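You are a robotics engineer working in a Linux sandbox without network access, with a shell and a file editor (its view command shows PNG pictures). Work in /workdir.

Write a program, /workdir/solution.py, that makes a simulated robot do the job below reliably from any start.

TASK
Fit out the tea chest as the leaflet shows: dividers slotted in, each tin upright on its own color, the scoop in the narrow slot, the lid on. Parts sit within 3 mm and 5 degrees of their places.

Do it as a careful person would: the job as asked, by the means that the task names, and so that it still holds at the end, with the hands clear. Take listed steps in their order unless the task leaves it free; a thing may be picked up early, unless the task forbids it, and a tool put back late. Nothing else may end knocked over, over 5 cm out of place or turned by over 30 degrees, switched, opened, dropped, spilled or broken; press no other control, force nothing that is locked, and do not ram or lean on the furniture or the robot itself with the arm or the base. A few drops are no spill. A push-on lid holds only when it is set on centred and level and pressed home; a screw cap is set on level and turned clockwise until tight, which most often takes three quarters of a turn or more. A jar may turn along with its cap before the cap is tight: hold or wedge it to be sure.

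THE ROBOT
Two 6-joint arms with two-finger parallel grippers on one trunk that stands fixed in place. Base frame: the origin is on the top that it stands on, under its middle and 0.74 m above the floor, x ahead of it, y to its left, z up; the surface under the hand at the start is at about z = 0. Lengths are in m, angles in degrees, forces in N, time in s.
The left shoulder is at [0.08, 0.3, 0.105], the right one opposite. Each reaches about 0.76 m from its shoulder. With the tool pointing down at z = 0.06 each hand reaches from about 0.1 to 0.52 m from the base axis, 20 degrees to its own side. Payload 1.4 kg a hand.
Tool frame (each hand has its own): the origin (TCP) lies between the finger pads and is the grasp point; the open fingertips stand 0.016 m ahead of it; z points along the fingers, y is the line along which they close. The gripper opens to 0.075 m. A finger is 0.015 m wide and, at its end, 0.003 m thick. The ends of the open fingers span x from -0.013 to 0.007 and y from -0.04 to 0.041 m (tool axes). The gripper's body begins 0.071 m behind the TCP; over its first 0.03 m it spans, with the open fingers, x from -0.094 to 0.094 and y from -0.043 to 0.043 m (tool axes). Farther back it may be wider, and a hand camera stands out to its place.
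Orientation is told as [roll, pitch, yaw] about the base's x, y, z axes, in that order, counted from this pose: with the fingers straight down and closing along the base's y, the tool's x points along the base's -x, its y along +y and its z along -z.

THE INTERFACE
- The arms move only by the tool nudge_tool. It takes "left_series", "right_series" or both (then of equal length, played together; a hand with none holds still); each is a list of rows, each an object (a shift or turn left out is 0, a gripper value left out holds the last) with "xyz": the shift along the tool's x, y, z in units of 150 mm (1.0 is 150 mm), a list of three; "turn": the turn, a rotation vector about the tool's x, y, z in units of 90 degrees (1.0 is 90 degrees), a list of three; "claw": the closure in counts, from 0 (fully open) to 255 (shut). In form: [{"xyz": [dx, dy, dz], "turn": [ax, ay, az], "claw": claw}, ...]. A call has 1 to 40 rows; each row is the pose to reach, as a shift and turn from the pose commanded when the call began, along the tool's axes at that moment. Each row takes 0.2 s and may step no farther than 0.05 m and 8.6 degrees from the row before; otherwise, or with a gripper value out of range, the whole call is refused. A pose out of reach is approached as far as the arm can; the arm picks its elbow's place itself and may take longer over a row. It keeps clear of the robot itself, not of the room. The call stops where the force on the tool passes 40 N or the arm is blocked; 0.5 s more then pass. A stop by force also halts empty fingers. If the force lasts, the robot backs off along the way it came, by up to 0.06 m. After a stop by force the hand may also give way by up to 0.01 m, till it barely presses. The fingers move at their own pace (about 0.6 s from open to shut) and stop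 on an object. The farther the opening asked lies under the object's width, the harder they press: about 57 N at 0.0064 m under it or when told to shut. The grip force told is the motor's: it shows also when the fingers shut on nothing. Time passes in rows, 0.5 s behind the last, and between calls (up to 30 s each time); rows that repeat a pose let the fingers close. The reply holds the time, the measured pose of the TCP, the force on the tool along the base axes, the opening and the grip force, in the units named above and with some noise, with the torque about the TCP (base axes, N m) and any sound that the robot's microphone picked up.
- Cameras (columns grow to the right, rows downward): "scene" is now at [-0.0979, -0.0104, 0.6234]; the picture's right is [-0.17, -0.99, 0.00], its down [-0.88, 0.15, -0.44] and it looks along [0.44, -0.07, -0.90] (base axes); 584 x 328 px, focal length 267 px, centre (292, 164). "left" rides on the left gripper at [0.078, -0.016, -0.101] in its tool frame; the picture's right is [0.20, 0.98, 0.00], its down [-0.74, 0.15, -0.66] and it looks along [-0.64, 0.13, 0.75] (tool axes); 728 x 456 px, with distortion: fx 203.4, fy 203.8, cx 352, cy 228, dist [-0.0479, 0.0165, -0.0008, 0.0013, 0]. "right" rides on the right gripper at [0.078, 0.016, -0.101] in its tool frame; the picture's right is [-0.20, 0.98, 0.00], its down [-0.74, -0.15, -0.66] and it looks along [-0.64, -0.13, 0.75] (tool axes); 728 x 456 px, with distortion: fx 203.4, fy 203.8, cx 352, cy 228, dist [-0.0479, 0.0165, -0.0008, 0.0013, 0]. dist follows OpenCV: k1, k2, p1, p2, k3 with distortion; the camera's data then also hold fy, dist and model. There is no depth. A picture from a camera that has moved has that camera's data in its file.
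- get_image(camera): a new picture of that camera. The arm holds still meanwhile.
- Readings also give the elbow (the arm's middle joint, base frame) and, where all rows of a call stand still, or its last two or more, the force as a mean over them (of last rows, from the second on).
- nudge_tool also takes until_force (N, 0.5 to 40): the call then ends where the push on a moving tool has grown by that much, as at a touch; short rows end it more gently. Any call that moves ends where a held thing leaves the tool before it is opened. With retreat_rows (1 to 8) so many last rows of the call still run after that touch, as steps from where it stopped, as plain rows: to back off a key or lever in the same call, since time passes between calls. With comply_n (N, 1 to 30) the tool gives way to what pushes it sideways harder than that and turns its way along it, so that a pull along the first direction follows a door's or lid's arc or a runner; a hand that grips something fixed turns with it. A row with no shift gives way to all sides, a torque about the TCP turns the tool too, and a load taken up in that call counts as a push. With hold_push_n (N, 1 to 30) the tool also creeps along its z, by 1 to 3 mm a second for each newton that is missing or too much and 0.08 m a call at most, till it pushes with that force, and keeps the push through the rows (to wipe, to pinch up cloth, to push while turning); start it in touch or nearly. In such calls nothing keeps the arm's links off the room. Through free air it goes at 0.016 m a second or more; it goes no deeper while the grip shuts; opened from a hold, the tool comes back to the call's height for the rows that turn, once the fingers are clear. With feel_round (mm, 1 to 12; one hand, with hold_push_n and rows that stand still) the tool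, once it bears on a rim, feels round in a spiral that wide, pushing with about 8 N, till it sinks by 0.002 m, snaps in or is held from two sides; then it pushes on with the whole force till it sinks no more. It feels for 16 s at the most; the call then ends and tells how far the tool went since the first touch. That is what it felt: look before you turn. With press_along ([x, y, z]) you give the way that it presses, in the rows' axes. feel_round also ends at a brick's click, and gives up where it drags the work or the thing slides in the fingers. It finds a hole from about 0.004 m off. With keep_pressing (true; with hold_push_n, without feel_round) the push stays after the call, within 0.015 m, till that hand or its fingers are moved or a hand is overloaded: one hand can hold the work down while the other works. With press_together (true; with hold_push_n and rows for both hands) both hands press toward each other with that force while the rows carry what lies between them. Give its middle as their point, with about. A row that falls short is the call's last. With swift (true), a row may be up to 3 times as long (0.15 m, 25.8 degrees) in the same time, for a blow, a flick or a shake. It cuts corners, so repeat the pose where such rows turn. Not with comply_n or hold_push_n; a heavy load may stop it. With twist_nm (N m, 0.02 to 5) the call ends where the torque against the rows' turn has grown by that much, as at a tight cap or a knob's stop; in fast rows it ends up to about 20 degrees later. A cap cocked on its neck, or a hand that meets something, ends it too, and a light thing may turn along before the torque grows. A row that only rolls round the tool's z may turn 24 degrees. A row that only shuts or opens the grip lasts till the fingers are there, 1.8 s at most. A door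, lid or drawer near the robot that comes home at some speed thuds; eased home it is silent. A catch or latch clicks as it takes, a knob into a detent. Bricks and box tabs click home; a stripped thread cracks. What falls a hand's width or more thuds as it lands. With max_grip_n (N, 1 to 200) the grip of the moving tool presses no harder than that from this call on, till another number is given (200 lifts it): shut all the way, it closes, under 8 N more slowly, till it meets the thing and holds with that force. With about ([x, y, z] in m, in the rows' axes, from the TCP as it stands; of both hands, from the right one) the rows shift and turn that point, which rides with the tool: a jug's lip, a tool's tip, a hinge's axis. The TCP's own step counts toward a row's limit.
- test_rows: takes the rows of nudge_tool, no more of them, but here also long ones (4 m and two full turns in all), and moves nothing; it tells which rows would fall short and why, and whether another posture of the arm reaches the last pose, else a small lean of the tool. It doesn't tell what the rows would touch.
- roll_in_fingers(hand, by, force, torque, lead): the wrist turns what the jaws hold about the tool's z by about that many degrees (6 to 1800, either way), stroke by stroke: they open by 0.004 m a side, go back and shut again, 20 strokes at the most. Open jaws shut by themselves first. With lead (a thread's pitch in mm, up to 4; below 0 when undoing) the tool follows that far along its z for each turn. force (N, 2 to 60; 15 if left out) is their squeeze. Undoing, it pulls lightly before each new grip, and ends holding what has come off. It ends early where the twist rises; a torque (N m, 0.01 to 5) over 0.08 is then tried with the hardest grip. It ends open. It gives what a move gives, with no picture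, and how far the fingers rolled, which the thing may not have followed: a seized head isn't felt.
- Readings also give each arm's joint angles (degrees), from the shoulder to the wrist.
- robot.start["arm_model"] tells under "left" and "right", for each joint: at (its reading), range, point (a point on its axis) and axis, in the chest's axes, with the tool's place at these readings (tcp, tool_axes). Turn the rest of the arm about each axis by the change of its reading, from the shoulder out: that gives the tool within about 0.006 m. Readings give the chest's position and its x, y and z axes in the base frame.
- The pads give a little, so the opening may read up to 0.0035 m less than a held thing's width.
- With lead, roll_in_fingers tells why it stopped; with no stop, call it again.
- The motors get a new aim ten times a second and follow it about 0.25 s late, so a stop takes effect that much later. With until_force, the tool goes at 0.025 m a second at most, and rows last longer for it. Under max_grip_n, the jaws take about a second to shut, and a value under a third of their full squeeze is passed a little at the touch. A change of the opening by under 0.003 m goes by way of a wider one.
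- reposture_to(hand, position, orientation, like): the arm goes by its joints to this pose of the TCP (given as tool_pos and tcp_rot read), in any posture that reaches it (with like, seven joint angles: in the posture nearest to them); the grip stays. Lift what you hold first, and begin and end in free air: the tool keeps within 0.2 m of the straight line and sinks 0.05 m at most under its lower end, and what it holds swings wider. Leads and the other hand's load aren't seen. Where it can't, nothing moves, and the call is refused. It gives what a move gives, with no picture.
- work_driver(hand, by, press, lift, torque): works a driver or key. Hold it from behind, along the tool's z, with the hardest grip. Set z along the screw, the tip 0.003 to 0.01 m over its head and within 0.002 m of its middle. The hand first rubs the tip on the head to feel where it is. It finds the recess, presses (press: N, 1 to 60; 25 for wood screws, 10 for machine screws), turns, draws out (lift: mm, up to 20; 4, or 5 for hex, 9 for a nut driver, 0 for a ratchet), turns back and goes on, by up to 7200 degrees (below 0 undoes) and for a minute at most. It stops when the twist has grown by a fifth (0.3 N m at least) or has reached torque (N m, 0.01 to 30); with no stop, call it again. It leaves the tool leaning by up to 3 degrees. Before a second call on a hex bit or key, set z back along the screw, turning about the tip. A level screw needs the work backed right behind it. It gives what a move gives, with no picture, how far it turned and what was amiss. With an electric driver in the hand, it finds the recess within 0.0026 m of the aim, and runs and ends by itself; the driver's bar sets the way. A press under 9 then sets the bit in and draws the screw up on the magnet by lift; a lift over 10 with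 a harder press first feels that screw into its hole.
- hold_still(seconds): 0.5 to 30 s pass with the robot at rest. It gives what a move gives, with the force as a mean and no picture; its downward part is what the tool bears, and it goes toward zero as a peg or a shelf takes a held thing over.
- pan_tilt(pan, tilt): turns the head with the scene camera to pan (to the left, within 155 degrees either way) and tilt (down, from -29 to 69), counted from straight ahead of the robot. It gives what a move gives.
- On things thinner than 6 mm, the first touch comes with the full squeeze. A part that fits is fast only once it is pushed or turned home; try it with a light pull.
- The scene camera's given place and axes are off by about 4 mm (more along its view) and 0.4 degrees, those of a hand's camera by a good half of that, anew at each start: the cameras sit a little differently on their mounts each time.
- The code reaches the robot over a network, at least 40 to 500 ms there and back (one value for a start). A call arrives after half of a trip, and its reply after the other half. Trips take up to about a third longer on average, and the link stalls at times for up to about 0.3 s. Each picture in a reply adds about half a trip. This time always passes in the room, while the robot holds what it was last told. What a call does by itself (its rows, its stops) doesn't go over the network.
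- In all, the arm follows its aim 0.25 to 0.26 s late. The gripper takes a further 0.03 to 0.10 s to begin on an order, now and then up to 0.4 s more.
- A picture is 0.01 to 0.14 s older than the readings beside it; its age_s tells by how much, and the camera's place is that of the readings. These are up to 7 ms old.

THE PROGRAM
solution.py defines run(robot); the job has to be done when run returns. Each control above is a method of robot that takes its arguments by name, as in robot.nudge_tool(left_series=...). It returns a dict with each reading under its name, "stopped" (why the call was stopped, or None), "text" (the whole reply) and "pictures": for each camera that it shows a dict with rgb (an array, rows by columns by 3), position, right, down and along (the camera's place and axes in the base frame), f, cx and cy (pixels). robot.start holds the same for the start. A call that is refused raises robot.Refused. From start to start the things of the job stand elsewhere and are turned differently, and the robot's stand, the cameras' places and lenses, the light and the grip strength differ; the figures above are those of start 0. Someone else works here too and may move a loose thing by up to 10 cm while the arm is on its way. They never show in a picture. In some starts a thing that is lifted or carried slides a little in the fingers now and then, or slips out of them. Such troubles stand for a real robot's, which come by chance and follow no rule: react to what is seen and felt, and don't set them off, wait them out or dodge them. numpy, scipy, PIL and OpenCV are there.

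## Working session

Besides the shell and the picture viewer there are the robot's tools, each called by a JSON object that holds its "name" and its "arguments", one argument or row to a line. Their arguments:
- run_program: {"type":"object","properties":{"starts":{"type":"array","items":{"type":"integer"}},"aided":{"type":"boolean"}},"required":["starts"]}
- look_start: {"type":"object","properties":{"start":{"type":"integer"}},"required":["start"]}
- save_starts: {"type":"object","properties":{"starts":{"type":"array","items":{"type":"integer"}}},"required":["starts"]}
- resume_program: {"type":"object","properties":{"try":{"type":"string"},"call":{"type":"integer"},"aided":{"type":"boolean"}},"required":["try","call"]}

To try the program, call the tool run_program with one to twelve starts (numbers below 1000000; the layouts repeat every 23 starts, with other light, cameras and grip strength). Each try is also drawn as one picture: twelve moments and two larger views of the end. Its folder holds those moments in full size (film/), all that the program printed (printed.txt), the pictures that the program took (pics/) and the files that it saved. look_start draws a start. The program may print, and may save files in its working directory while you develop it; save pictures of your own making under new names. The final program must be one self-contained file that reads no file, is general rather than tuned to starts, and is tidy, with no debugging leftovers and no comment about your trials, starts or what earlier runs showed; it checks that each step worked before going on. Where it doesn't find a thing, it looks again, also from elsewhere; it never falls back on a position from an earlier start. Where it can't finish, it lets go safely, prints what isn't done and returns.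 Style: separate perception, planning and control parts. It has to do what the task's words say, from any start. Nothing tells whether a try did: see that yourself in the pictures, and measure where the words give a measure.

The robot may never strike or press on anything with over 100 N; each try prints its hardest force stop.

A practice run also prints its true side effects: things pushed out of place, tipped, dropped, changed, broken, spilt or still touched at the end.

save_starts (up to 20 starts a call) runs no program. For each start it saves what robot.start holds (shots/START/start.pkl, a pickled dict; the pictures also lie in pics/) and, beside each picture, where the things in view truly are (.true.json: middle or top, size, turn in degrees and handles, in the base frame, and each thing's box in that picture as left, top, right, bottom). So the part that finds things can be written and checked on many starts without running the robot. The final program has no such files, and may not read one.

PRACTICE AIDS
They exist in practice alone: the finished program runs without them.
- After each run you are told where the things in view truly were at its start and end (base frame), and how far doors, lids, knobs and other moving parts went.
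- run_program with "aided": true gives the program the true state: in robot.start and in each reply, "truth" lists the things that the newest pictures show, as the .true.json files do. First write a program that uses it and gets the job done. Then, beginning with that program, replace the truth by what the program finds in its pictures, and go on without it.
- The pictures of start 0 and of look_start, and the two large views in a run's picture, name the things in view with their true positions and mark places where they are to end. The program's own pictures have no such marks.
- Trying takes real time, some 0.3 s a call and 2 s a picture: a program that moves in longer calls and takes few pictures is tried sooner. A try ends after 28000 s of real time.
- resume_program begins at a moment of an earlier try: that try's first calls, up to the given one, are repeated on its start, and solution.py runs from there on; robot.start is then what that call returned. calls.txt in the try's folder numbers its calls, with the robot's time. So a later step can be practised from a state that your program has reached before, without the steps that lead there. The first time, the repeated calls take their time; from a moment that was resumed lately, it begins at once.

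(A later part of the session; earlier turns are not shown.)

```bash
cd /workdir; cat src/2_perception.py src/2b_eyes.py
```

```text
# ======================================================================================
# Perception
# ======================================================================================

Fit = namedtuple("Fit", "pose support points")


class View:
    """A picture with its camera.  Its colours are counted relative to the table's."""

    TABLE = grid(np.arange(0.0, 0.52, 0.008), np.arange(-0.6, 0.6, 0.008), [0.0])

    def __init__(self, picture):
        axes = np.array([picture["right"], picture["down"], picture["along"]], float).T
        self.pose = pose(nearest_rotation(axes), picture["position"])
        self.focal = np.array([picture["f"], picture.get("fy", picture["f"])], float)
        self.centre = np.array([picture["cx"], picture["cy"]], float)
        self.distortion = picture.get("dist", [0.0] * 5)
        self.rgb = cv2.GaussianBlur(np.asarray(picture["rgb"], np.float32), (0, 0), 0.6)
        self.size = np.array(self.rgb.shape[1::-1])
        self.blocked = np.zeros(self.rgb.shape[:2], np.uint8)
        self._maps = {}

    def rays(self, points):
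        """Undistorted picture coordinates of points, and their depths."""
        local = carry(inverse(self.pose), points)
        return local[..., :2] / np.maximum(local[..., 2:], 1e-3), local[..., 2]

    def pixels(self, points):
        flat = np.clip(self.rays(points)[0], -4, 4)
        x, y = flat[..., 0], flat[..., 1]
        k1, k2, p1, p2, k3 = self.distortion
        r2 = x * x + y * y
        gain = 1 + r2 * (k1 + r2 * (k2 + r2 * k3))
        bent = np.stack([x * gain + 2 * p1 * x * y + p2 * (r2 + 2 * x * x),
                         y * gain + p1 * (r2 + 2 * y * y) + 2 * p2 * x * y], -1)
        return bent * self.focal + self.centre

    def shows(self, points, blocked=None):
        """Which points lie in the picture and aren't behind something that was marked."""
        pixels = np.rint(self.pixels(points)).astype(int)
        inside = ((pixels >= 3) & (pixels < self.size - 3)).all(-1) & (self.rays(points)[1] > 0.02)
        pixels = np.clip(pixels, 0, self.size - 1)
        blocked = self.blocked if blocked is None else blocked
        return inside & (blocked[pixels[..., 1], pixels[..., 0]] == 0)

    def apart(self, shape, a, b):
        """By how many pixels a shape's edges differ between two poses, on average."""
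        points = np.vstack([shape.edges, lump_outlines(self, shape, a)])[:, :3]
        points = points[self.shows(carry(a, points))]
        gaps = np.linalg.norm(self.pixels(carry(a, points)) - self.pixels(carry(b, points)), axis=1)
        return gaps.mean() if len(gaps) else 0.0

    def covered(self, bodies, margin=2):
        """The blocked pixels, together with those near the outlines of convex bodies."""
        blocked = self.blocked.copy()
        for points in bodies:
            points = points[self.rays(points)[1] > 0.005]
            if len(points) < 3:
                continue
            hull = points[cv2.convexHull(self.rays(points)[0].astype(np.float32), returnPoints=False)[:, 0]]
            shares = np.linspace(0, 1, 6, endpoint=False)[:, None]
            rim = hull[:, None] + shares * (np.roll(hull, -1, 0) - hull)[:, None]
            outline = np.clip(self.pixels(rim.reshape(-1, 3)), -4000, 4000).round().astype(np.int32)
            cv2.fillPoly(blocked, [outline], 1)
            cv2.polylines(blocked, [outline], True, 1, 2 * margin + 1)
        return blocked

    def block_hand(self, tool, opening, margin=4):
        pieces = finger_pieces(opening) + [corners(HAND_BODY), corners(HAND_MOTOR)]
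        self.blocked = self.covered([carry(tool, piece) for piece in pieces], margin)

    @cached_property
    def relative(self):
        spots = np.rint(self.pixels(self.TABLE[self.shows(self.TABLE)])).astype(int)
        colours = self.rgb[spots[:, 1], spots[:, 0]] if len(spots) > 50 else self.rgb.reshape(-1, 3)
        return (self.rgb + 8) / (np.median(colours, 0).astype(np.float32) + 8)

    def likeness(self, name):
        """A picture of how much each pixel looks like a colour or a material."""
        if not self._maps:
            logs = np.log(self.relative)
            a, b, light = logs[..., 0] - logs[..., 1], logs[..., 2] - logs[..., 1], logs.mean(2)
            neutral = ramp(a, 0.06, -0.01) * ramp(a, -0.32, -0.22) * ramp(b, -0.02, 0.06) * ramp(b, 0.42, 0.3)
            self._maps = {
                "red": ramp(a, 0.25, 0.5) * ramp(b, 0.45, 0.3),
                "green": ramp(a, -0.2, -0.4) * ramp(b, 0.12, -0.02),
                "blue": ramp(b - a, 0.45, 0.75) * ramp(a, 0.0, -0.15) * ramp(b, 0.1, 0.25),
                "yellow": ramp(b, -0.3, -0.55) * ramp(a, 0.25, 0.15) * ramp(a, -0.25, -0.15),
                "purple": ramp(b, 0.28, 0.5) * ramp(a, -0.02, 0.1),
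                "black": neutral * ramp(light, -0.2, -0.45),
                "bright": ramp(light, -0.6, 0.4),
                "white": neutral * ramp(light, -0.2, 0.1),
                "warm": ramp(a - b, -0.15, 0.45) * ramp(a, 0.45, 0.3) * ramp(a, -0.3, -0.15),
                "walnut": ramp(a, 0.03, 0.12) * ramp(light, -0.15, -0.4) * ramp(a, 0.55, 0.4),
                "maple": ramp(light, -0.1, 0.25) * ramp(b, 0.05, -0.03) * ramp(b, -0.35, -0.25)
                * ramp(a, 0.14, 0.08) * ramp(a, -0.14, -0.08),
                "table": ramp(np.hypot(a, b), 0.16, 0.08) * ramp(light, -0.6, -0.35),
            }
        return self._maps[name]


def hidden_by(solids, points, eye, slack=0.0004):
    """Which points are hidden from the eye by boxes."""
    if not len(solids) or not len(points):
        return np.zeros(len(points), bool)
    way = eye - points
    way = np.where(np.abs(way) < 1e-9, 1e-9, way)[:, None]
    a = (solids[:, 0] + slack - points[:, None]) / way
    b = (solids[:, 1] - slack - points[:, None]) / way
    enter, leave = np.minimum(a, b).max(2), np.maximum(a, b).min(2)
    return ((leave > np.maximum(enter, 0)) & (enter < 1)).any(1)


def lump_outlines(view, shape, frame, spacing=0.003):
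    """Edge samples along the outer outline of a shape's lumps, in the shape's frame."""
    hulls = []
    for points, _ in shape.lumps:
        flat = view.rays(carry(frame, points))[0].astype(np.float32)
        order = cv2.convexHull(flat, returnPoints=False)[:, 0]
        hulls.append((points[order], flat[order]))
    found = [np.zeros((0, 13))]
    for i, (points, tint) in enumerate(shape.lumps):
        if tint is None:
            continue
        rim = np.vstack([hulls[i][0], hulls[i][0][:1]])
        lengths = np.linalg.norm(np.diff(rim, axis=0), axis=1)
        ends = np.cumsum(lengths)
        marks = np.arange(spacing / 2, ends[-1], spacing)
        piece = np.searchsorted(ends, marks)
        along = (rim[piece + 1] - rim[piece]) / lengths[piece, None]
        places = rim[piece + 1] - (ends[piece] - marks)[:, None] * along
        keep = np.ones(len(places), bool)
        flat = view.rays(carry(frame, places))[0]
        for other, (_, outline) in enumerate(hulls):
            if other != i:
                keep &= [cv2.pointPolygonTest(outline, (float(x), float(y)), True) < -0.008 for x, y in flat]
        found.append(np.hstack([places, along, points.mean(0) - places,
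                                np.tile(np.r_[tint, 0], (len(places), 1))])[keep])
    return np.vstack(found)


def match_edges(view, edges, frame, radius):
    """Looks across each edge sample for the edge in the picture.  Gives the pixel found, the
    edge's normal there, and its contrast as it would be in full light."""
    places = carry(frame, edges[:, :3])
    here = view.pixels(places)
    tangent = view.pixels(places + 1e-4 * edges[:, 3:6] @ frame[:3, :3].T) - here
    length = np.linalg.norm(tangent, axis=1, keepdims=True)
    tangent /= length + 1e-12
    normal = tangent[:, ::-1] * [-1, 1]
    side = view.pixels(places + 1e-4 * edges[:, 6:9] @ frame[:3, :3].T) - here
    normal *= np.where((side * normal).sum(1) < 0, -1, 1)[:, None]

    steps = np.arange(-radius - 1, radius + 1.01, 0.5)
    colours = 0
    for offset in (-1, 0, 1):
        spots = ((here + offset * tangent)[:, None] + steps[:, None] * normal[:, None]).astype(np.float32)
        colours = colours + cv2.remap(view.relative, spots, None, cv2.INTER_CUBIC) / 3
    profile = np.einsum("nsc,nc->ns", colours, edges[:, 9:12])
    profile = np.where(edges[:, 9:12].max(1, keepdims=True) > 0, np.maximum(profile, 0), profile)
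    change = np.sqrt(np.square(colours[:, 2:] - colours[:, :-2]).mean(2))
    slope, steps = np.maximum(profile[:, 2:] - profile[:, :-2], edges[:, 12:] * change), steps[1:-1]
    peak = (slope[:, 1:-1] >= slope[:, :-2]) & (slope[:, 1:-1] > slope[:, 2:])
    merit = np.sqrt(slope[:, 1:-1]) * np.exp(-0.5 * (steps[1:-1] / radius) ** 2)
    best, rows = np.argmax(merit * peak, 1) + 1, np.arange(len(edges))
    a, b, c = slope[rows, best - 1], slope[rows, best], slope[rows, best + 1]
    offsets = steps[best] + 0.25 * np.clip((a - c) / np.minimum(a - 2 * b + c, -1e-9), -1, 1)
    light = 0.2 + 0.8 * ramp(colours[rows, best + 1].mean(1), 0, 1)
    return here + offsets[:, None] * normal, normal, b * peak[rows, best - 1] / light


def fit_shape(view, shape, guess, spread, radii=(6, 4, 2.5, 1.5, 1.5), pivot=None, start=None,
              blocked=None, walls=None):
    """Moves a shape till its edges lie on those in the picture.

    spread holds how far it may be from the guess (three shifts, three turns, in the axes of the
    pivot); start is the first such offset to try; walls, a pose with boxes, may hide edges.
    The support of the result is the share of the visible edges that were found in place, with
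    those that run along each of the shape's axes counting alike.
    """
    pivot = guess if pivot is None else pivot
    stiffness = np.diag(1 / np.square(spread))
    offset = np.zeros(6) if start is None else np.array(start, float)
    link, eye = inverse(pivot) @ guess, view.pose[:3, 3]

    def placed():
        return pivot @ pose(turn(offset[3:]), offset[:3]) @ link

    for radius in radii:
        frame = placed()
        edges = shape.edges[~hidden_by(shape.solids, shape.edges[:, :3], carry(inverse(frame), eye))]
        edges = np.vstack([edges, lump_outlines(view, shape, frame)])
        places = carry(frame, edges[:, :3])
        seen = view.shows(places, blocked)
        if walls is not None:
            back = inverse(walls[0])
            seen &= ~hidden_by(walls[1], carry(back, places), carry(back, eye))
        if seen.sum() < 12:
            return Fit(guess, 0.0, 0)
        edges, places = edges[seen], places[seen]
        found, normal, contrast = match_edges(view, edges, frame, radius)
        trust = ramp(contrast, 0.015, 0.1)
        here = view.pixels(places)
        pull = np.stack([((view.pixels(places + 1e-5 * axis) - here) * normal).sum(1) / 1e-5
                         for axis in pivot[:3, :3].T], 1)
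        arms = carry(inverse(pivot), places) - offset[:3]
        jacobian = np.hstack([pull, np.cross(arms, pull)])
        misfit = ((here - found) * normal).sum(1)
        for scale in (0.8, 0.5, 0.35, 0.35):
            weight = trust / (1 + (misfit / (scale * radius)) ** 2) ** 2 / (0.3 * radius) ** 2
            change = -np.linalg.solve(jacobian.T @ (jacobian * weight[:, None]) + stiffness,
                                      jacobian.T @ (weight * misfit) + stiffness @ offset)
            offset += change
            misfit += jacobian @ change
    agreeing = (np.abs(misfit) < 0.7) & (contrast > 0.03)
    runs = np.abs(edges[:, 3:6]).argmax(1)
    return Fit(placed(), np.average(agreeing, weights=np.minimum(1, 30 / np.bincount(runs)[runs])), agreeing.sum())


def scan(view, pattern, area, step, yaws, count=3, blocked=None, taken=()):
    """Slides a pattern over an area of the table (least and greatest x and y).  A pattern lists
    likenesses, each with a weight and the spots where it's expected.  Gives the best scores
    with their poses, away from the places that are taken by obstacles."""
    pad = int(max(np.hypot(*points.T[:2]).max() for _, _, points in pattern) / step) + 2
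    xs, ys = (np.arange(low - pad * step, high + (pad + 0.5) * step, step) for low, high in area)
    sights, layers = {}, []
    for name, weight, points in pattern:
        levels = np.round(points[:, 2] / 0.002) * 0.002
        for z in np.unique(levels):
            if z not in sights:
                plane = grid(xs, ys, [z]).reshape(len(xs), len(ys), 3)
                sights[z] = view.pixels(plane).astype(np.float32), view.shows(plane, blocked)
            layer = np.where(sights[z][1], cv2.remap(view.likeness(name), sights[z][0], None, cv2.INTER_LINEAR),
                             np.float32(0.3))
            layers.append((layer * np.float32(weight / len(points)), points[levels == z]))
    rows, columns = len(xs) - 2 * pad, len(ys) - 2 * pad
    scores = np.zeros((len(yaws), rows, columns), np.float32)
    for score, yaw in zip(scores, yaws):
        for layer, points in layers:
            for i, j in np.rint(carry(upright(yaw=yaw), points)[:, :2] / step).astype(int) + pad:
                score += layer[i:i + rows, j:j + columns]
    room = distance_to(taken, grid(xs[pad:-pad], ys[pad:-pad], [0.004])).reshape(rows, columns)
    scores[:, room < 0.012] = -np.inf
    peaks, near = [], int(0.012 / step) + 1
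    for _ in range(count):
        k, i, j = np.unravel_index(scores.argmax(), scores.shape)
        peaks.append((float(scores[k, i, j]), upright(xs[i + pad], ys[j + pad], 0, yaws[k])))
        alike = np.cos(np.asarray(yaws) - yaws[k]) > np.cos(25 * DEG)
        scores[alike, max(i - near, 0):i + near, max(j - near, 0):j + near] = -np.inf
    return peaks


TABLE_AREA = ((0.0, 0.72), (-0.78, 0.75))

# Ways in which a part may have moved in the fingers: along the tool's x and z, and in pitch.
SWINGS = [(0, 0, pitch) for pitch in (0, 3, -3, 7, -7, 12, -12, 18, -18, 25, -25, 33, -33, 42, -42)]
SLIDES = [(0, 0, 0), (0, 0.005, 0), (0, 0, 7), (0, 0, -7), (0.005, 0, 0), (-0.005, 0, 0), (0, -0.004, 0),
          (0, 0.005, 7), (0, 0.005, -7), (0, 0.01, 0), (0, 0, 14), (0, 0, -14)]
# How far a thing may be from its supposed pose if it stands on the table.
STANDING = [0.004, 0.004, 0.0001, 0.05 * DEG, 0.05 * DEG, 2 * DEG]
# Shifts that help a fit off edges which only look like the right ones.
STEPS = [(0, 0), (0.007, 0), (-0.007, 0), (0.014, 0), (-0.014, 0), (0, 0.007), (0, -0.007)]


def around(frame, reach):
    return [(middle - reach, middle + reach) for middle in frame[:2, 3]]


def merit(fit):
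    return fit.points * fit.support ** 2


def stood_up(frame, height):
    """The upright pose on the table that keeps a thing's point at that height in place."""
    return upright(*carry(frame, height * Z)[:2], 0, yaw_of(frame))


class Calibration:
    """A Kalman filter for the offsets of an arm's joint readings, and for the chest's x, y and yaw
    as that arm finds them.  It learns from things that stand level on the table, and from seeing
    the same chest out of different postures."""

    DRIFT = np.diag(np.r_[np.radians([0.01, 0.04, 0.04, 0.1, 0.1, 0.04]), 0.0002, 0.0002, 0.05 * DEG] ** 2)

    def __init__(self, linkage):
        self.linkage, self.state = linkage, np.zeros(9)
        self.doubt = np.diag(np.r_[np.radians([0.7, 1, 1, 2, 2, 3.5]), 1, 1, 1] ** 2)

    @property
    def offsets(self):
        return self.state[:6]

    @property
    def chest(self):
        return upright(*self.state[6:8], 0, self.state[8])

    def expect_chest(self, frame, reach):
        self.state[6:] = *frame[:2, 3], yaw_of(frame)
        self.doubt[6:], self.doubt[:, 6:] = 0, 0
        self.doubt[6:, 6:] = np.diag(np.square([reach, reach, reach / 0.4]))

    def learn(self, reading, in_tool, errors):
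        """Takes in a thing's pose in the tool frame.  The errors are those of its height and lean,
        and for the chest also those of its place and yaw."""
        def misfit(state):
            seen = self.linkage.tool(reading + state[:6]) @ in_tool
            yaw = yaw_of(upright(yaw=-state[8]) @ seen)
            return np.r_[seen[2, 3], seen[:2, 2], carry(seen, RIM * Z)[:2] - state[6:8], yaw][:len(noise)]

        noise = np.diag(np.repeat(errors, [1, 2, 2, 1][:len(errors)]) ** 2)
        self.doubt += self.DRIFT
        for _ in range(2):
            now = misfit(self.state)
            slopes = np.array([misfit(self.state + 1e-4 * unit) - now for unit in np.eye(9)]).T / 1e-4
            spread = slopes @ self.doubt @ slopes.T + noise
            if now[3:] @ np.linalg.solve(spread[3:, 3:], now[3:]) < 18:
                gain = self.doubt @ slopes.T @ np.linalg.inv(spread)
                self.state = self.state - gain @ now
                self.doubt -= gain @ slopes @ self.doubt
                break
            self.expect_chest(self.linkage.tool(reading + self.offsets) @ in_tool, 0.1)


class Eyes:
    """Takes pictures, finds the things in them and keeps the workplace up to date."""

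    def __init__(self, robot, arms, workplace):
        self.robot, self.arms, self.workplace = robot, arms, workplace
        self.mounts = {side: self.find_mount(arm) for side, arm in arms.items()}
        self.overview = None

    def picture(self, camera):
        return View(self.robot.get_image(camera=camera)["pictures"][camera])

    def find_mount(self, arm):
        """Measures where the camera sits on the hand, by the open fingers in its picture."""
        view = View(self.robot.start["pictures"][arm.name])
        view.relative = np.log(view.relative)      # the fingers are dark
        fit = fit_shape(view, finger_shape(arm.side), arm.tool, [0.002] * 3 + [0.25 * DEG] * 3,
                        (8, 5, 3, 2, 1.5), view.pose)
        return inverse(fit.pose if fit.support > 0.5 else arm.tool) @ view.pose

    def block_robot(self, view, skip=None):
        bodies = [np.vstack([circle(0.042, z, 12) for z in (0, 0.03)]),
                  np.vstack([circle(0.018, z, 12) for z in (0, 0.42)])]
        for arm in self.arms.values():
            if arm is not skip:
                bodies += arm.linkage.bodies(arm.joints, arm.width)
            if arm.part is not None:
                bodies += arm.part.bodies(arm.tool @ arm.held)
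        view.blocked = view.covered(bodies, 1)

    def scene_view(self, pan):
        self.robot.pan_tilt(pan=pan, tilt=57)
        view = self.picture("scene")
        self.block_robot(view)
        return view

    def hand_view(self, arm):
        view = self.picture(arm.name)
        view.pose = arm.tool @ self.mounts[arm.side]
        view.block_hand(arm.tool, arm.width)
        return view

    def is_held(self, thing):
        return any(thing is arm.part for arm in self.arms.values())

    # ---- finding things roughly

    def sightings(self, view, thing, area=TABLE_AREA, step=0.003, count=1, blocked=None):
        """The best scores of a thing's pattern, with their poses, where no other thing stands."""
        taken = [(other.pose, other.blocks) for other in self.workplace.others(thing)
                 if other not in thing.contents and not self.is_held(other)]
        return scan(view, thing.pattern, area, step, thing.yaws, count, blocked, taken)

    def best_sighting(self, view, thing):
        """Like sightings, for the whole table.  Places near the thing's last one count for more,
        and those that were tried in vain for less."""
        def weighed(score, frame):
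            if thing.measured is not None and gap_between(frame, thing.measured)[0] < 0.13:
                score += 0.2
            return score - 0.12 * sum(gap_between(frame, place)[0] < 0.03 for place in thing.refuted), frame

        sightings = self.sightings(view, thing, count=3 + 4 * len(thing.refuted))
        return max((weighed(*sighting) for sighting in sightings), key=lambda sighting: sighting[0])

    def find_leaflets(self, view):
        avoid = []
        for _ in range(3):
            leaflet = Leaflet()
            score, leaflet.pose = scan(view, leaflet.pattern, ((0.3, 0.65), (-1.0, 1.1)), 0.005, leaflet.yaws,
                                       1, taken=avoid)[0]
            if score > 0.35:
                self.workplace.leaflets.append(leaflet)
                avoid.append((leaflet.pose, np.array([block(box(-0.4, 0.4, -0.42, 0.42, 0, 0.1))])))

    def keep_overview(self, view):
        """Keeps a scene picture, with the known things marked, to tell where the table is bare."""
        view.blocked = view.covered([thing.outline(thing.pose) for thing in self.workplace.others()], 4)
        self.overview = view

    def is_bare(self, points):
        view = self.overview
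        spots = np.rint(view.pixels(points[view.shows(points)])).astype(int)
        return (view.likeness("table")[spots[:, 1], spots[:, 0]] < 0.4).sum() < 0.2 * len(points)

    def check_neighbours(self, view, thing):
        """Looks whether the loose things near a thing still stand where they did."""
        for other in self.workplace.others(thing):
            near = np.linalg.norm(other.pose[:2, 3] - thing.pose[:2, 3]) < 0.25
            if near and not self.is_held(other) and self.workplace.holder(other) is other \
                    and not isinstance(other, Leaflet):
                score, frame = self.sightings(view, other, around(other.pose, 0.12))[0]
                if score > other.sure and gap_between(frame, other.pose)[0] > 0.007:
                    other.move_to(other.alike(frame))

    # ---- measuring them

    def hiding(self, view, thing):
        """The pixels in which a thing may be hidden by others."""
        eye, holder, bodies = view.pose[:3, 3], self.workplace.holder(thing), []
        for other in self.workplace.others(thing):
            nearer = np.linalg.norm(other.pose[:2, 3] - eye[:2]) < np.linalg.norm(thing.pose[:2, 3] - eye[:2])
            if other is holder or other in holder.contents:
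                if isinstance(other, Tin) and (nearer or not isinstance(thing, Tin)):
                    bodies.append(carry(other.pose, np.vstack([circle(TIN_RADIUS, z, 16)
                                                               for z in (0.035, TIN_HEIGHT)])))
            elif self.is_held(other) or nearer:
                bodies += other.bodies(other.pose)
        return view.covered(bodies, 3)

    def in_sight(self, arm, tool, thing):
        """How many of a thing's edge samples the camera would see past the hand and its load."""
        view = View(self.robot.start["pictures"][arm.name])
        view.pose = tool @ self.mounts[arm.side]
        view.block_hand(tool, arm.width)
        view.blocked = view.covered(arm.part.bodies(tool @ arm.held), 3)
        places = thing.shape.edges[:, :3]
        return view.shows(carry(thing.pose, places[places[:, 2] > LEDGE - 0.001])).sum()

    def measure(self, view, thing, reach):
        """The best fit of a thing's shape, within a reach of the place where it is thought to be."""
        blocked, shape = self.hiding(view, thing), thing.shape

        def best_fit(guesses):
            return max((fit_shape(view, shape, guess, [0.006] * 3 + [2 * DEG] * 3, blocked=blocked)
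                        for guess in guesses), key=merit)

        if not reach:
            return best_fit([thing.pose])
        sightings = self.sightings(view, thing, around(thing.pose, reach), 0.002, 5, blocked)
        fit = best_fit([thing.pose] + [frame for score, frame in sightings if score > 0.5 * thing.sure])
        fit = best_fit([fit.pose @ other @ upright(*step) for step in STEPS for other in (upright(), *thing.lookalikes)])
        return fit._replace(pose=thing.alike(fit.pose))

    def locate(self, arm, view, thing, reaches=(0, 0.04, 0.13)):
        """Measures a thing that stands on the table, and with it the arm's errors.  Gives the
        thing's pose as seen, which is exact with respect to the hand."""
        fit = Fit(thing.pose, 0, 0)
        for reach in reaches:
            fit = max(fit, self.measure(view, thing, reach), key=merit)
            distance, angle = gap_between(fit.pose, thing.pose)
            if fit.support > (0.6 if distance < 0.003 else 0.7):
                break
        enough = 0.38 if distance < 0.005 and angle < 10 * DEG else thing.enough
        if fit.support < enough or fit.points < 20 or lean_of(fit.pose) > 9 * DEG:
            raise Lost(thing)
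        in_tool = inverse(arm.tool) @ fit.pose
        arm.calibration.learn(arm.reading, in_tool, thing.errors)
        view.pose = arm.tool @ self.mounts[arm.side]
        if arm.part is not None:
            arm.part.pose = arm.tool @ arm.held
        seen = arm.tool @ in_tool
        thing.move_to(stood_up(seen, thing.top))
        thing.measured, thing.refuted = thing.pose, []
        if isinstance(thing, (Tin, Scoop, Divider)):      # too small to tell their own distance well
            thing.pose = seen = fit_shape(view, thing.shape, thing.pose, STANDING,
                                          blocked=self.hiding(view, thing)).pose
            e = inverse(seen) @ arm.tool @ in_tool  #DBG
            print("      free vs standing", (e[:3, 3] * 1000).round(1), np.degrees(turn_of(e)).round(1))  #DBG
        return seen

    def locate_within(self, view, part, holder, seen):
        """Measures a part that stands in the chest or the rest, which was seen at a pose."""
        guess = seen @ inverse(holder.pose) @ part.pose
        fit = fit_shape(view, part.shape, guess, part.leeway, (4, 2.5, 1.5, 1.5), blocked=self.hiding(view, part),
                        walls=(seen, holder.shape.solids))
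        view.items.append((part.shape, inverse(view.pose) @ fit.pose))  #DBG
        e = inverse(seen @ holder.contents[part]) @ fit.pose  #DBG
        print(f"    [{view.name}] {part.name} within sup {fit.support:.2f} n {fit.points}", (e[:3, 3] * 1000).round(2), np.degrees(turn_of(e)).round(1))  #DBG
        return fit

    def locate_part(self, arm, view, part):
        """Measures a part wherever it stands.  Gives its pose and that of its holder, as seen."""
        holder = self.workplace.holder(part)
        if holder is part:
            return (self.locate(arm, view, part),) * 2
        if isinstance(part, Lid):
            frame = arm.calibration.chest
            fit = max((self.measure(view, part, reach) for reach in (0, 0.01)), key=merit)
        else:
            frame = self.locate(arm, view, holder)
            fit = self.locate_within(view, part, holder, frame)
        if fit.support < 0.35:
            raise Lost(part)
        part.pose, part.refuted = holder.pose @ inverse(frame) @ fit.pose, []
        return fit.pose, frame

    def locate_held(self, arm, view):
        """Looks whether the part has swung between the pads or slid along them, and if so
        measures it anew.  It takes clearer signs to believe in a slide."""
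        part, chest = arm.part, self.workplace.chest
        before, pads = arm.tool @ arm.held, arm.tool @ pose(position=0.006 * Z)
        walls = None if chest.pose is None else (chest.pose, chest.walls)

        def best_fit(give, starts):
            return max((fit_shape(view, part.shape, before, give, (4, 2.5, 1.5, 1.5), pads,
                                  np.array([x, 0, z, 0, pitch * DEG, 0]), walls=walls)
                        for x, z, pitch in starts), key=merit)

        fit = fit_shape(view, part.shape, before, 0.05 * part.give, (1.5,), pads, walls=walls)
        tries = 1 if fit.support > 0.7 else 12 if fit.support > 0.35 else None
        options = [(best_fit(part.give * [0.08, 1, 0.08, 1, 1, 1], SWINGS[:tries]), 1),
                   (best_fit(part.give, SLIDES[:tries]), 1.6)]
        print(f"    [{view.name}] held {fit.support:.2f} n {fit.points}", *[f"| {o.support:.2f} n {o.points} {((inverse(pads) @ o.pose @ inverse(before) @ pads)[:3, 3] * 1000).round(1)} {np.degrees(turn_of(inverse(pads) @ o.pose @ inverse(before) @ pads)).round(1)}" for o, _ in options])  #DBG
        for option, doubt in options:
            if option.points > fit.points + 9 * doubt and option.support > fit.support + 0.1 * doubt \
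                    and view.apart(part.shape, fit.pose, option.pose) > part.jitter * doubt:
                fit, arm.held = option, inverse(arm.tool) @ option.pose
                print("     MOVED", doubt)  #DBG
        part.pose = arm.tool @ arm.held
        return fit.support > 0.25
```

```bash
cd /workdir; cat src/3_planning.py
```

```text
# ======================================================================================
# Planning
# ======================================================================================

CLEAR_HEIGHT = 0.077      # over all loose things, wherever they stand
RELEASE = 0.005       # the fingers open by this much to let go in the chest
AWKWARD = 2.0      # the cost of a move from which a better one is sought

Leg = namedtuple("Leg", "side start end")
Grasp = namedtuple("Grasp", "cost tool")


class Linkage:
    """Kinematics of the left (side 1) or right (side -1) arm.  Its joints are the swing, the
    shoulder, the elbow, and the wrist's pitch, yaw and roll; arrays hold one posture a row."""

    UPPER, FORE, CRANK, LINK = 0.264, 0.25224, 13.76 * DEG, 0.074
    TIP = np.array([0.044, 0, 0.1664])
    LOW, HIGH = np.radians([[-135, -80, 28, -88, -88, -118], [135, 110, 165, 88, 88, 118]])

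    def __init__(self, side):
        self.side = side
        self.base = np.array([0.06, 0.3 * side, 0.105])
        self.parked = self.aloft(128 * DEG * side)

    @staticmethod
    def aloft(swing):
        """A posture in which the arm can swing over everything on the table."""
        return np.r_[swing, np.radians([24, 54, 72, 0, 0])]

    def skeleton(self, joints):
        """The places of shoulder, elbow, wrist and the hand's root."""
        swing, shoulder, elbow, pitch = joints.T[:4, :, None]
        out = np.cos(swing) * X + np.sin(swing) * Y
        places = [self.base + 0.02 * out]
        for length, angle in ((self.UPPER, shoulder), (self.FORE, shoulder + elbow - self.CRANK),
                              (self.LINK, shoulder + elbow + pitch)):
            places.append(places[-1] + length * (np.sin(angle) * out + np.cos(angle) * Z))
        return places

    def tools(self, joints):
        wrist = np.column_stack([joints[:, 1:4].sum(1), joints[:, 4:]])
        rotation = (Rotation.from_euler("z", joints[:, :1]) * Rotation.from_euler("YXZ", wrist)).as_matrix()
        tools = np.tile(np.eye(4), (len(joints), 1, 1))
        tools[:, :3, :3] = rotation
        tools[:, :3, 3] = self.skeleton(joints)[3] + rotation @ self.TIP
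        return tools

    def postures(self, tools):
        root = tools[:, :3, 3] - tools[:, :3, :3] @ self.TIP - self.base
        swing = np.arctan2(root[:, 1], root[:, 0])
        wrist = turn(-swing[:, None] * Z) @ tools[:, :3, :3]
        slope = np.arctan2(wrist[:, 0, 2], wrist[:, 2, 2]) % (2 * np.pi)
        out = np.hypot(root[:, 0], root[:, 1]) - 0.02 - self.LINK * np.sin(slope)
        up = root[:, 2] - self.LINK * np.cos(slope)
        bend = np.arccos(np.clip((out ** 2 + up ** 2 - self.UPPER ** 2 - self.FORE ** 2)
                                 / (2 * self.UPPER * self.FORE), -1, 1))
        shoulder = np.arctan2(out, up) - np.arctan2(self.FORE * np.sin(bend),
                                                    self.UPPER + self.FORE * np.cos(bend))
        elbow = bend + self.CRANK
        return np.column_stack([swing, shoulder, elbow, slope - shoulder - elbow,
                                -np.arcsin(np.clip(wrist[:, 1, 2], -1, 1)),
                                np.arctan2(wrist[:, 1, 0], wrist[:, 1, 1])])

    def tool(self, joints):
        return self.tools(joints[None])[0]

    def posture(self, tool):
        return self.postures(tool[None])[0]

    def bodies(self, joints, opening):
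        """The corner points of convex bodies that enclose the arm."""
        places = [self.base - 0.06 * Z] + [place[0] for place in self.skeleton(joints[None])]
        ball = np.vstack([circle(0.044, 0, 8), circle(0.03, 0.034, 6), circle(0.03, -0.034, 6)])
        hand = finger_pieces(opening) + [corners(solid) for solid in (HAND_BODY, HAND_MOTOR, HAND_CAMERA)]
        return ([np.vstack([a + ball, b + ball]) for a, b in zip(places, places[1:])]
                + [carry(self.tool(joints), points) for points in hand])

    def leeway(self, joints):
        """How far the joints stay from the ends of their ranges."""
        return np.minimum(joints - self.LOW, self.HIGH - joints).min(-1)

    def raised(self, joints, height):
        """The posture with the tool that much higher, pitched outward if it has to be."""
        tools = np.tile(shifted(self.tool(joints), height * Z), (20, 1, 1))
        axis = np.sin(joints[0]) * X - np.cos(joints[0]) * Y
        tools[:, :3, :3] = turn(np.arange(20)[:, None] * 3 * DEG * axis) @ tools[:, :3, :3]
        options = self.postures(tools)
        fine = self.leeway(options) > min(5 * DEG, self.leeway(joints) - DEG)
        return options[fine.argmax()] if fine.any() else joints - [0, height / 0.5, 0, 0, 0, 0]


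def distance_to(obstacles, points):
    """How far points are from the nearest block (up to 0.1).  An obstacle is a pose with blocks."""
    flat = points.reshape(-1, 3)
    result = np.full(len(flat), 0.1)
    for frame, blocks in obstacles:
        local = carry(inverse(frame), flat)
        near = np.flatnonzero(((local > (blocks[:, :3] - blocks[:, 3:6]).min(0) - 0.07)
                               & (local < (blocks[:, :3] + blocks[:, 3:6]).max(0) + 0.07)).all(1))
        excess = np.abs(local[near, None] - blocks[:, :3]) - blocks[:, 3:6]
        flank = excess[..., :2] + blocks[:, 6:]
        flank = np.linalg.norm(np.maximum(flank, 0), axis=-1) + np.minimum(flank.max(-1), 0) - blocks[:, 6]
        gap = np.hypot(np.maximum(flank, 0), np.maximum(excess[..., 2], 0))
        gap += np.minimum(np.maximum(flank, excess[..., 2]), 0)
        result[near] = np.minimum(result[near], gap.min(1))
    return result.reshape(points.shape[:-1])


def spread_over(tools, points):
    """Points of the tool frame at each of several tool poses."""
    return points @ tools[:, :3, :3].transpose(0, 2, 1) + tools[:, None, :3, 3]


def arm_balls(linkage, joints):
    """Points along the upper arm, and along the forearm and wrist."""
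    shoulder, elbow, wrist, root = (place[:, None] for place in linkage.skeleton(joints))
    shares = np.linspace(0, 1, 9)[:, None]
    return shoulder + shares * (elbow - shoulder), np.hstack([elbow + shares * (wrist - elbow), root])


def clearances(linkage, joints, opening, obstacles, load=None):
    """For each posture, the free room round the fingers and round the rest of the arm.  A load
    (points in the tool frame) counts with the fingers."""
    tools = linkage.tools(joints)
    obstacles = obstacles + TRUNK
    fingers = finger_points(opening)
    fingers = spread_over(tools, fingers if load is None else np.vstack([fingers, load]))
    body = spread_over(tools, HAND_POINTS)
    upper, fore = arm_balls(linkage, joints)
    to_upper = np.linalg.norm(body[:, :, None] - upper[:, None], axis=-1).min((1, 2)) - ARM_RADIUS
    return distance_to(obstacles, fingers).min(1), np.min(
        [distance_to(obstacles, body).min(1), body[..., 2].min(1) - 0.02, to_upper,
         distance_to(obstacles, fore).min(1) - ARM_RADIUS], 0)


def grasp_options(linkage, frame, turns, grips, opening, rise, obstacles):
    """For each grip, the cheapest way to hold a part at a pose and to come and go from above.
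    The part looks the same after each of the turns.  A way that can't be taken costs infinity."""
    tools = np.array([frame @ upright(yaw=yaw) for yaw in turns])[:, None] @ grips
    low = tools.reshape(-1, 4, 4)
    high = low.copy()
    high[:, 2, 3] += rise
    joints = linkage.postures(np.vstack([low, high])).reshape(2, -1, 6)
    leeway = linkage.leeway(joints).min(0)
    cost = np.full(len(low), np.inf)
    fine = np.flatnonzero(leeway > 2.5 * DEG)
    if len(fine):
        fingers, body = (room.reshape(2, -1).min(0) for room in
                         clearances(linkage, joints[:, fine].reshape(-1, 6), opening, obstacles))
        cost[fine] = np.where((fingers < 0.0005) | (body < 0.003), np.inf,
                              4 * ramp(leeway[fine], 11 * DEG, 2.5 * DEG) ** 2
                              + 4 * ramp(fingers, 0.009, 0) ** 2 + 5 * ramp(body, 0.03, 0) ** 2
                              + 0.1 * joints[0, fine, 5] ** 2 + 0.5 * joints[0, fine, 4] ** 2
                              + ramp(joints[0, fine, 2], 60 * DEG, 30 * DEG))
    cost = cost.reshape(len(turns), len(grips))
    return [Grasp(cost[best, i], tools[best, i]) for i, best in enumerate(cost.argmin(0))]


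class Planner:
    """Chooses arms, grips and paths among the things of a workplace."""

    def __init__(self, workplace, is_bare):
        self.workplace, self.is_bare = workplace, is_bare
        self.linkages = {side: Linkage(side) for side in (1, -1)}

    def opening(self, part):
        """How wide the fingers come to a part where it now stands."""
        hemmed_in = part in self.workplace.chest.contents and isinstance(part, (Tin, Scoop))
        return part.width + RELEASE if hemmed_in else part.opening

    def table_options(self, side, part, frame, grips, turns=None):
        """The ways to take a part from, or set it down at, a place."""
        return grasp_options(self.linkages[side], frame, turns or part.turns, grips, self.opening(part),
                             part.rise, self.workplace.obstacles(part))

    def seat_options(self, side, part, grips):
        """The ways to set a part into its place in the chest.  A hand that leans far has a poor view."""
        options = grasp_options(self.linkages[side], self.workplace.chest.pose @ part.seat, part.turns, grips,
                                part.width + RELEASE, part.depth + 0.012, self.workplace.obstacles(part))
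        return [Grasp(cost + 6 * ramp(-np.arcsin(tool[2, 0]), 16 * DEG, 36 * DEG), tool) for cost, tool in options]

    def free_spots(self, part):
        """Places between the arms where a part can be set down, the roomiest first."""
        obstacles, spots = self.workplace.obstacles(part) + TRUNK, []
        for x, y, _ in grid(np.arange(0.12, 0.47, 0.04), np.arange(-0.42, 0.2, 0.04), [0]):
            for yaw in [0] if isinstance(part, Tin) else np.radians(range(0, 360 // len(part.turns), 30)):
                outline = part.outline(upright(x, y, 0, yaw))
                room = distance_to(obstacles, outline).min()
                if room > 0.02 and self.is_bare(outline * [1, 1, 0]):
                    spots.append((min(room, 0.05) - 0.03 * np.hypot(x - 0.28, y), upright(x, y, 0, yaw)))
        spots = [spot for _, spot in sorted(spots, key=lambda entry: -entry[0])]
        return spots[::max(1, len(spots) // 60)]

    @staticmethod
    def best_leg(costs, starts, ends):
        """The least cost of a move between two sets of options, with its arm and both tool poses."""
        cost, side, i = min((starts[side][i].cost + ends[side][i].cost + costs[i], side, i)
                            for side in starts for i in range(len(costs)))
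        return cost, side, starts[side][i].tool, ends[side][i].tool

    def next_leg(self, part, holder=None, held=None):
        """The next move of a part, which the arm on one side may already hold: to the chest (its
        end is then None), or first to a tool pose over the table, to be taken anew from there."""
        if holder is None:
            grips, costs = part.grips, part.grip_costs
            starts = {side: self.table_options(side, part, part.pose, grips) for side in self.linkages}
        else:
            grips, costs, starts = inverse(held)[None], [0], {holder: [Grasp(0, None)]}
        least, side, start, _ = self.best_leg(costs, starts, {side: self.seat_options(side, part, grips)
                                                              for side in starts})
        leg = Leg(side, start, None)
        if least > (AWKWARD if holder is None else 2 * AWKWARD) + part.relay_cost:
            ends = {side: self.seat_options(side, part, part.grips) for side in self.linkages}
            floor = min(option.cost for options in ends.values() for option in options) + part.relay_cost
            for spot in self.free_spots(part):
                first, side, start, end = self.best_leg(costs, starts, {
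                    side: self.table_options(side, part, spot, grips) for side in starts})
                if first + floor < least:
                    here = {side: self.table_options(side, part, spot, part.grips) for side in self.linkages}
                    cost = first + self.best_leg(part.grip_costs, here, ends)[0] + part.relay_cost
                    if cost < least:
                        least, leg = cost, Leg(side, start, end)
                    if least < floor + AWKWARD:
                        break
        print("  plan", part.name, leg.side, "relay" if leg.end is not None else "", round(least, 2))  #DBG
        if not np.isfinite(least):
            raise Setback(f"no arm can bring the {part.name} to its place")
        return leg

    def resting_place(self, side, part, held):
        """A tool pose at which a held part can be left on the table."""
        best = min((self.table_options(side, part, spot, inverse(held)[None])[0] for spot in self.free_spots(part)),
                   key=lambda option: option.cost, default=Grasp(np.inf, None))
        if not np.isfinite(best.cost):
            raise Setback(f"there is no room to set the {part.name} down")
        return best.tool

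    def is_clear(self, side, joints, opening, load=None, skip=None):
        linkage = self.linkages[side]
        room = clearances(linkage, joints[None], opening, self.workplace.obstacles(skip), load)
        return linkage.leeway(joints) > 2 * DEG and np.min(room) > 0.012

    def path(self, side, start, goal, opening, load=None, skip=None):
        """Postures that lead from start to goal, no higher than it takes to stay clear."""
        linkage, obstacles = self.linkages[side], self.workplace.obstacles(skip)
        low = np.vstack([finger_points(opening)[:16], HAND_POINTS, np.zeros((0, 3)) if load is None else load])
        best = -np.inf, None
        for height, arch in ((0, 0), (0.025, 0), (0.05, 0), (0.05, 8), (0.08, 0), (0.08, 10),
                             (0.12, 10), (0.12, 22), (0.16, 30)):
            a, b = (linkage.raised(end, height) if height else end for end in (start, goal))
            lift = np.array([0, -arch * DEG, 0, 0, 0, 0])
            joints = paced(linkage, [start, a, 0.75 * a + 0.25 * b + lift, 0.25 * a + 0.75 * b + lift, b, goal],
                           0.012)
            tools = linkage.tools(joints)
            room = np.minimum(*clearances(linkage, joints, opening, obstacles, load))
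            heights = spread_over(tools, low)[..., 2].min(1)
            wanted_room, wanted_height = 0.022, CLEAR_HEIGHT
            for end in (0, -1):
                way = tools[:, :3, 3] - tools[end, :3, 3]
                wanted_room = np.minimum(wanted_room, room[end] - 0.002 + 0.3 * np.linalg.norm(way, axis=1))
                wanted_height = np.minimum(wanted_height, heights[end] - 0.008 + 2 * np.hypot(*way.T[:2]))
            merit = min((room - wanted_room).min(), 0.2 * (heights - wanted_height).min())
            best = max(best, (merit - (linkage.leeway(joints).min() < 0), joints), key=lambda option: option[0])
            if best[0] >= 0:
                break
        print("  path merit", round(best[0], 4), height, arch) if best[0] < 0 else None  #DBG
        return best[1]


def paced(linkage, postures, stride):
    """Postures along a chain of postures, a stride apart or less, that start and end gently."""
    postures = np.asarray(postures)
    marks = np.linspace(0, len(postures) - 1, max(80, 4 * len(postures)))
    dense = np.column_stack([np.interp(marks, np.arange(len(postures)), joint) for joint in postures.T])
    travel = np.linalg.norm(np.diff(linkage.tools(dense)[:, :3, 3], axis=0), axis=1) / stride
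    change = np.diff(dense, axis=0)
    turning = np.abs(np.column_stack([change[:, 0], change[:, 1:4].sum(1), change[:, 4:]])).sum(1) / (8 * DEG)
    effort = np.r_[0, np.cumsum(np.max([travel, turning, np.abs(change).max(1) / (8 * DEG)], 0) + 1e-9)]
    steps = np.r_[0, 0.5, np.ones(max(0, int(np.ceil(effort[-1] - 1)))), 0.5]
    shares = np.cumsum(steps) / steps.sum()
    return np.column_stack([np.interp(shares * effort[-1], effort, joint) for joint in dense.T])
```

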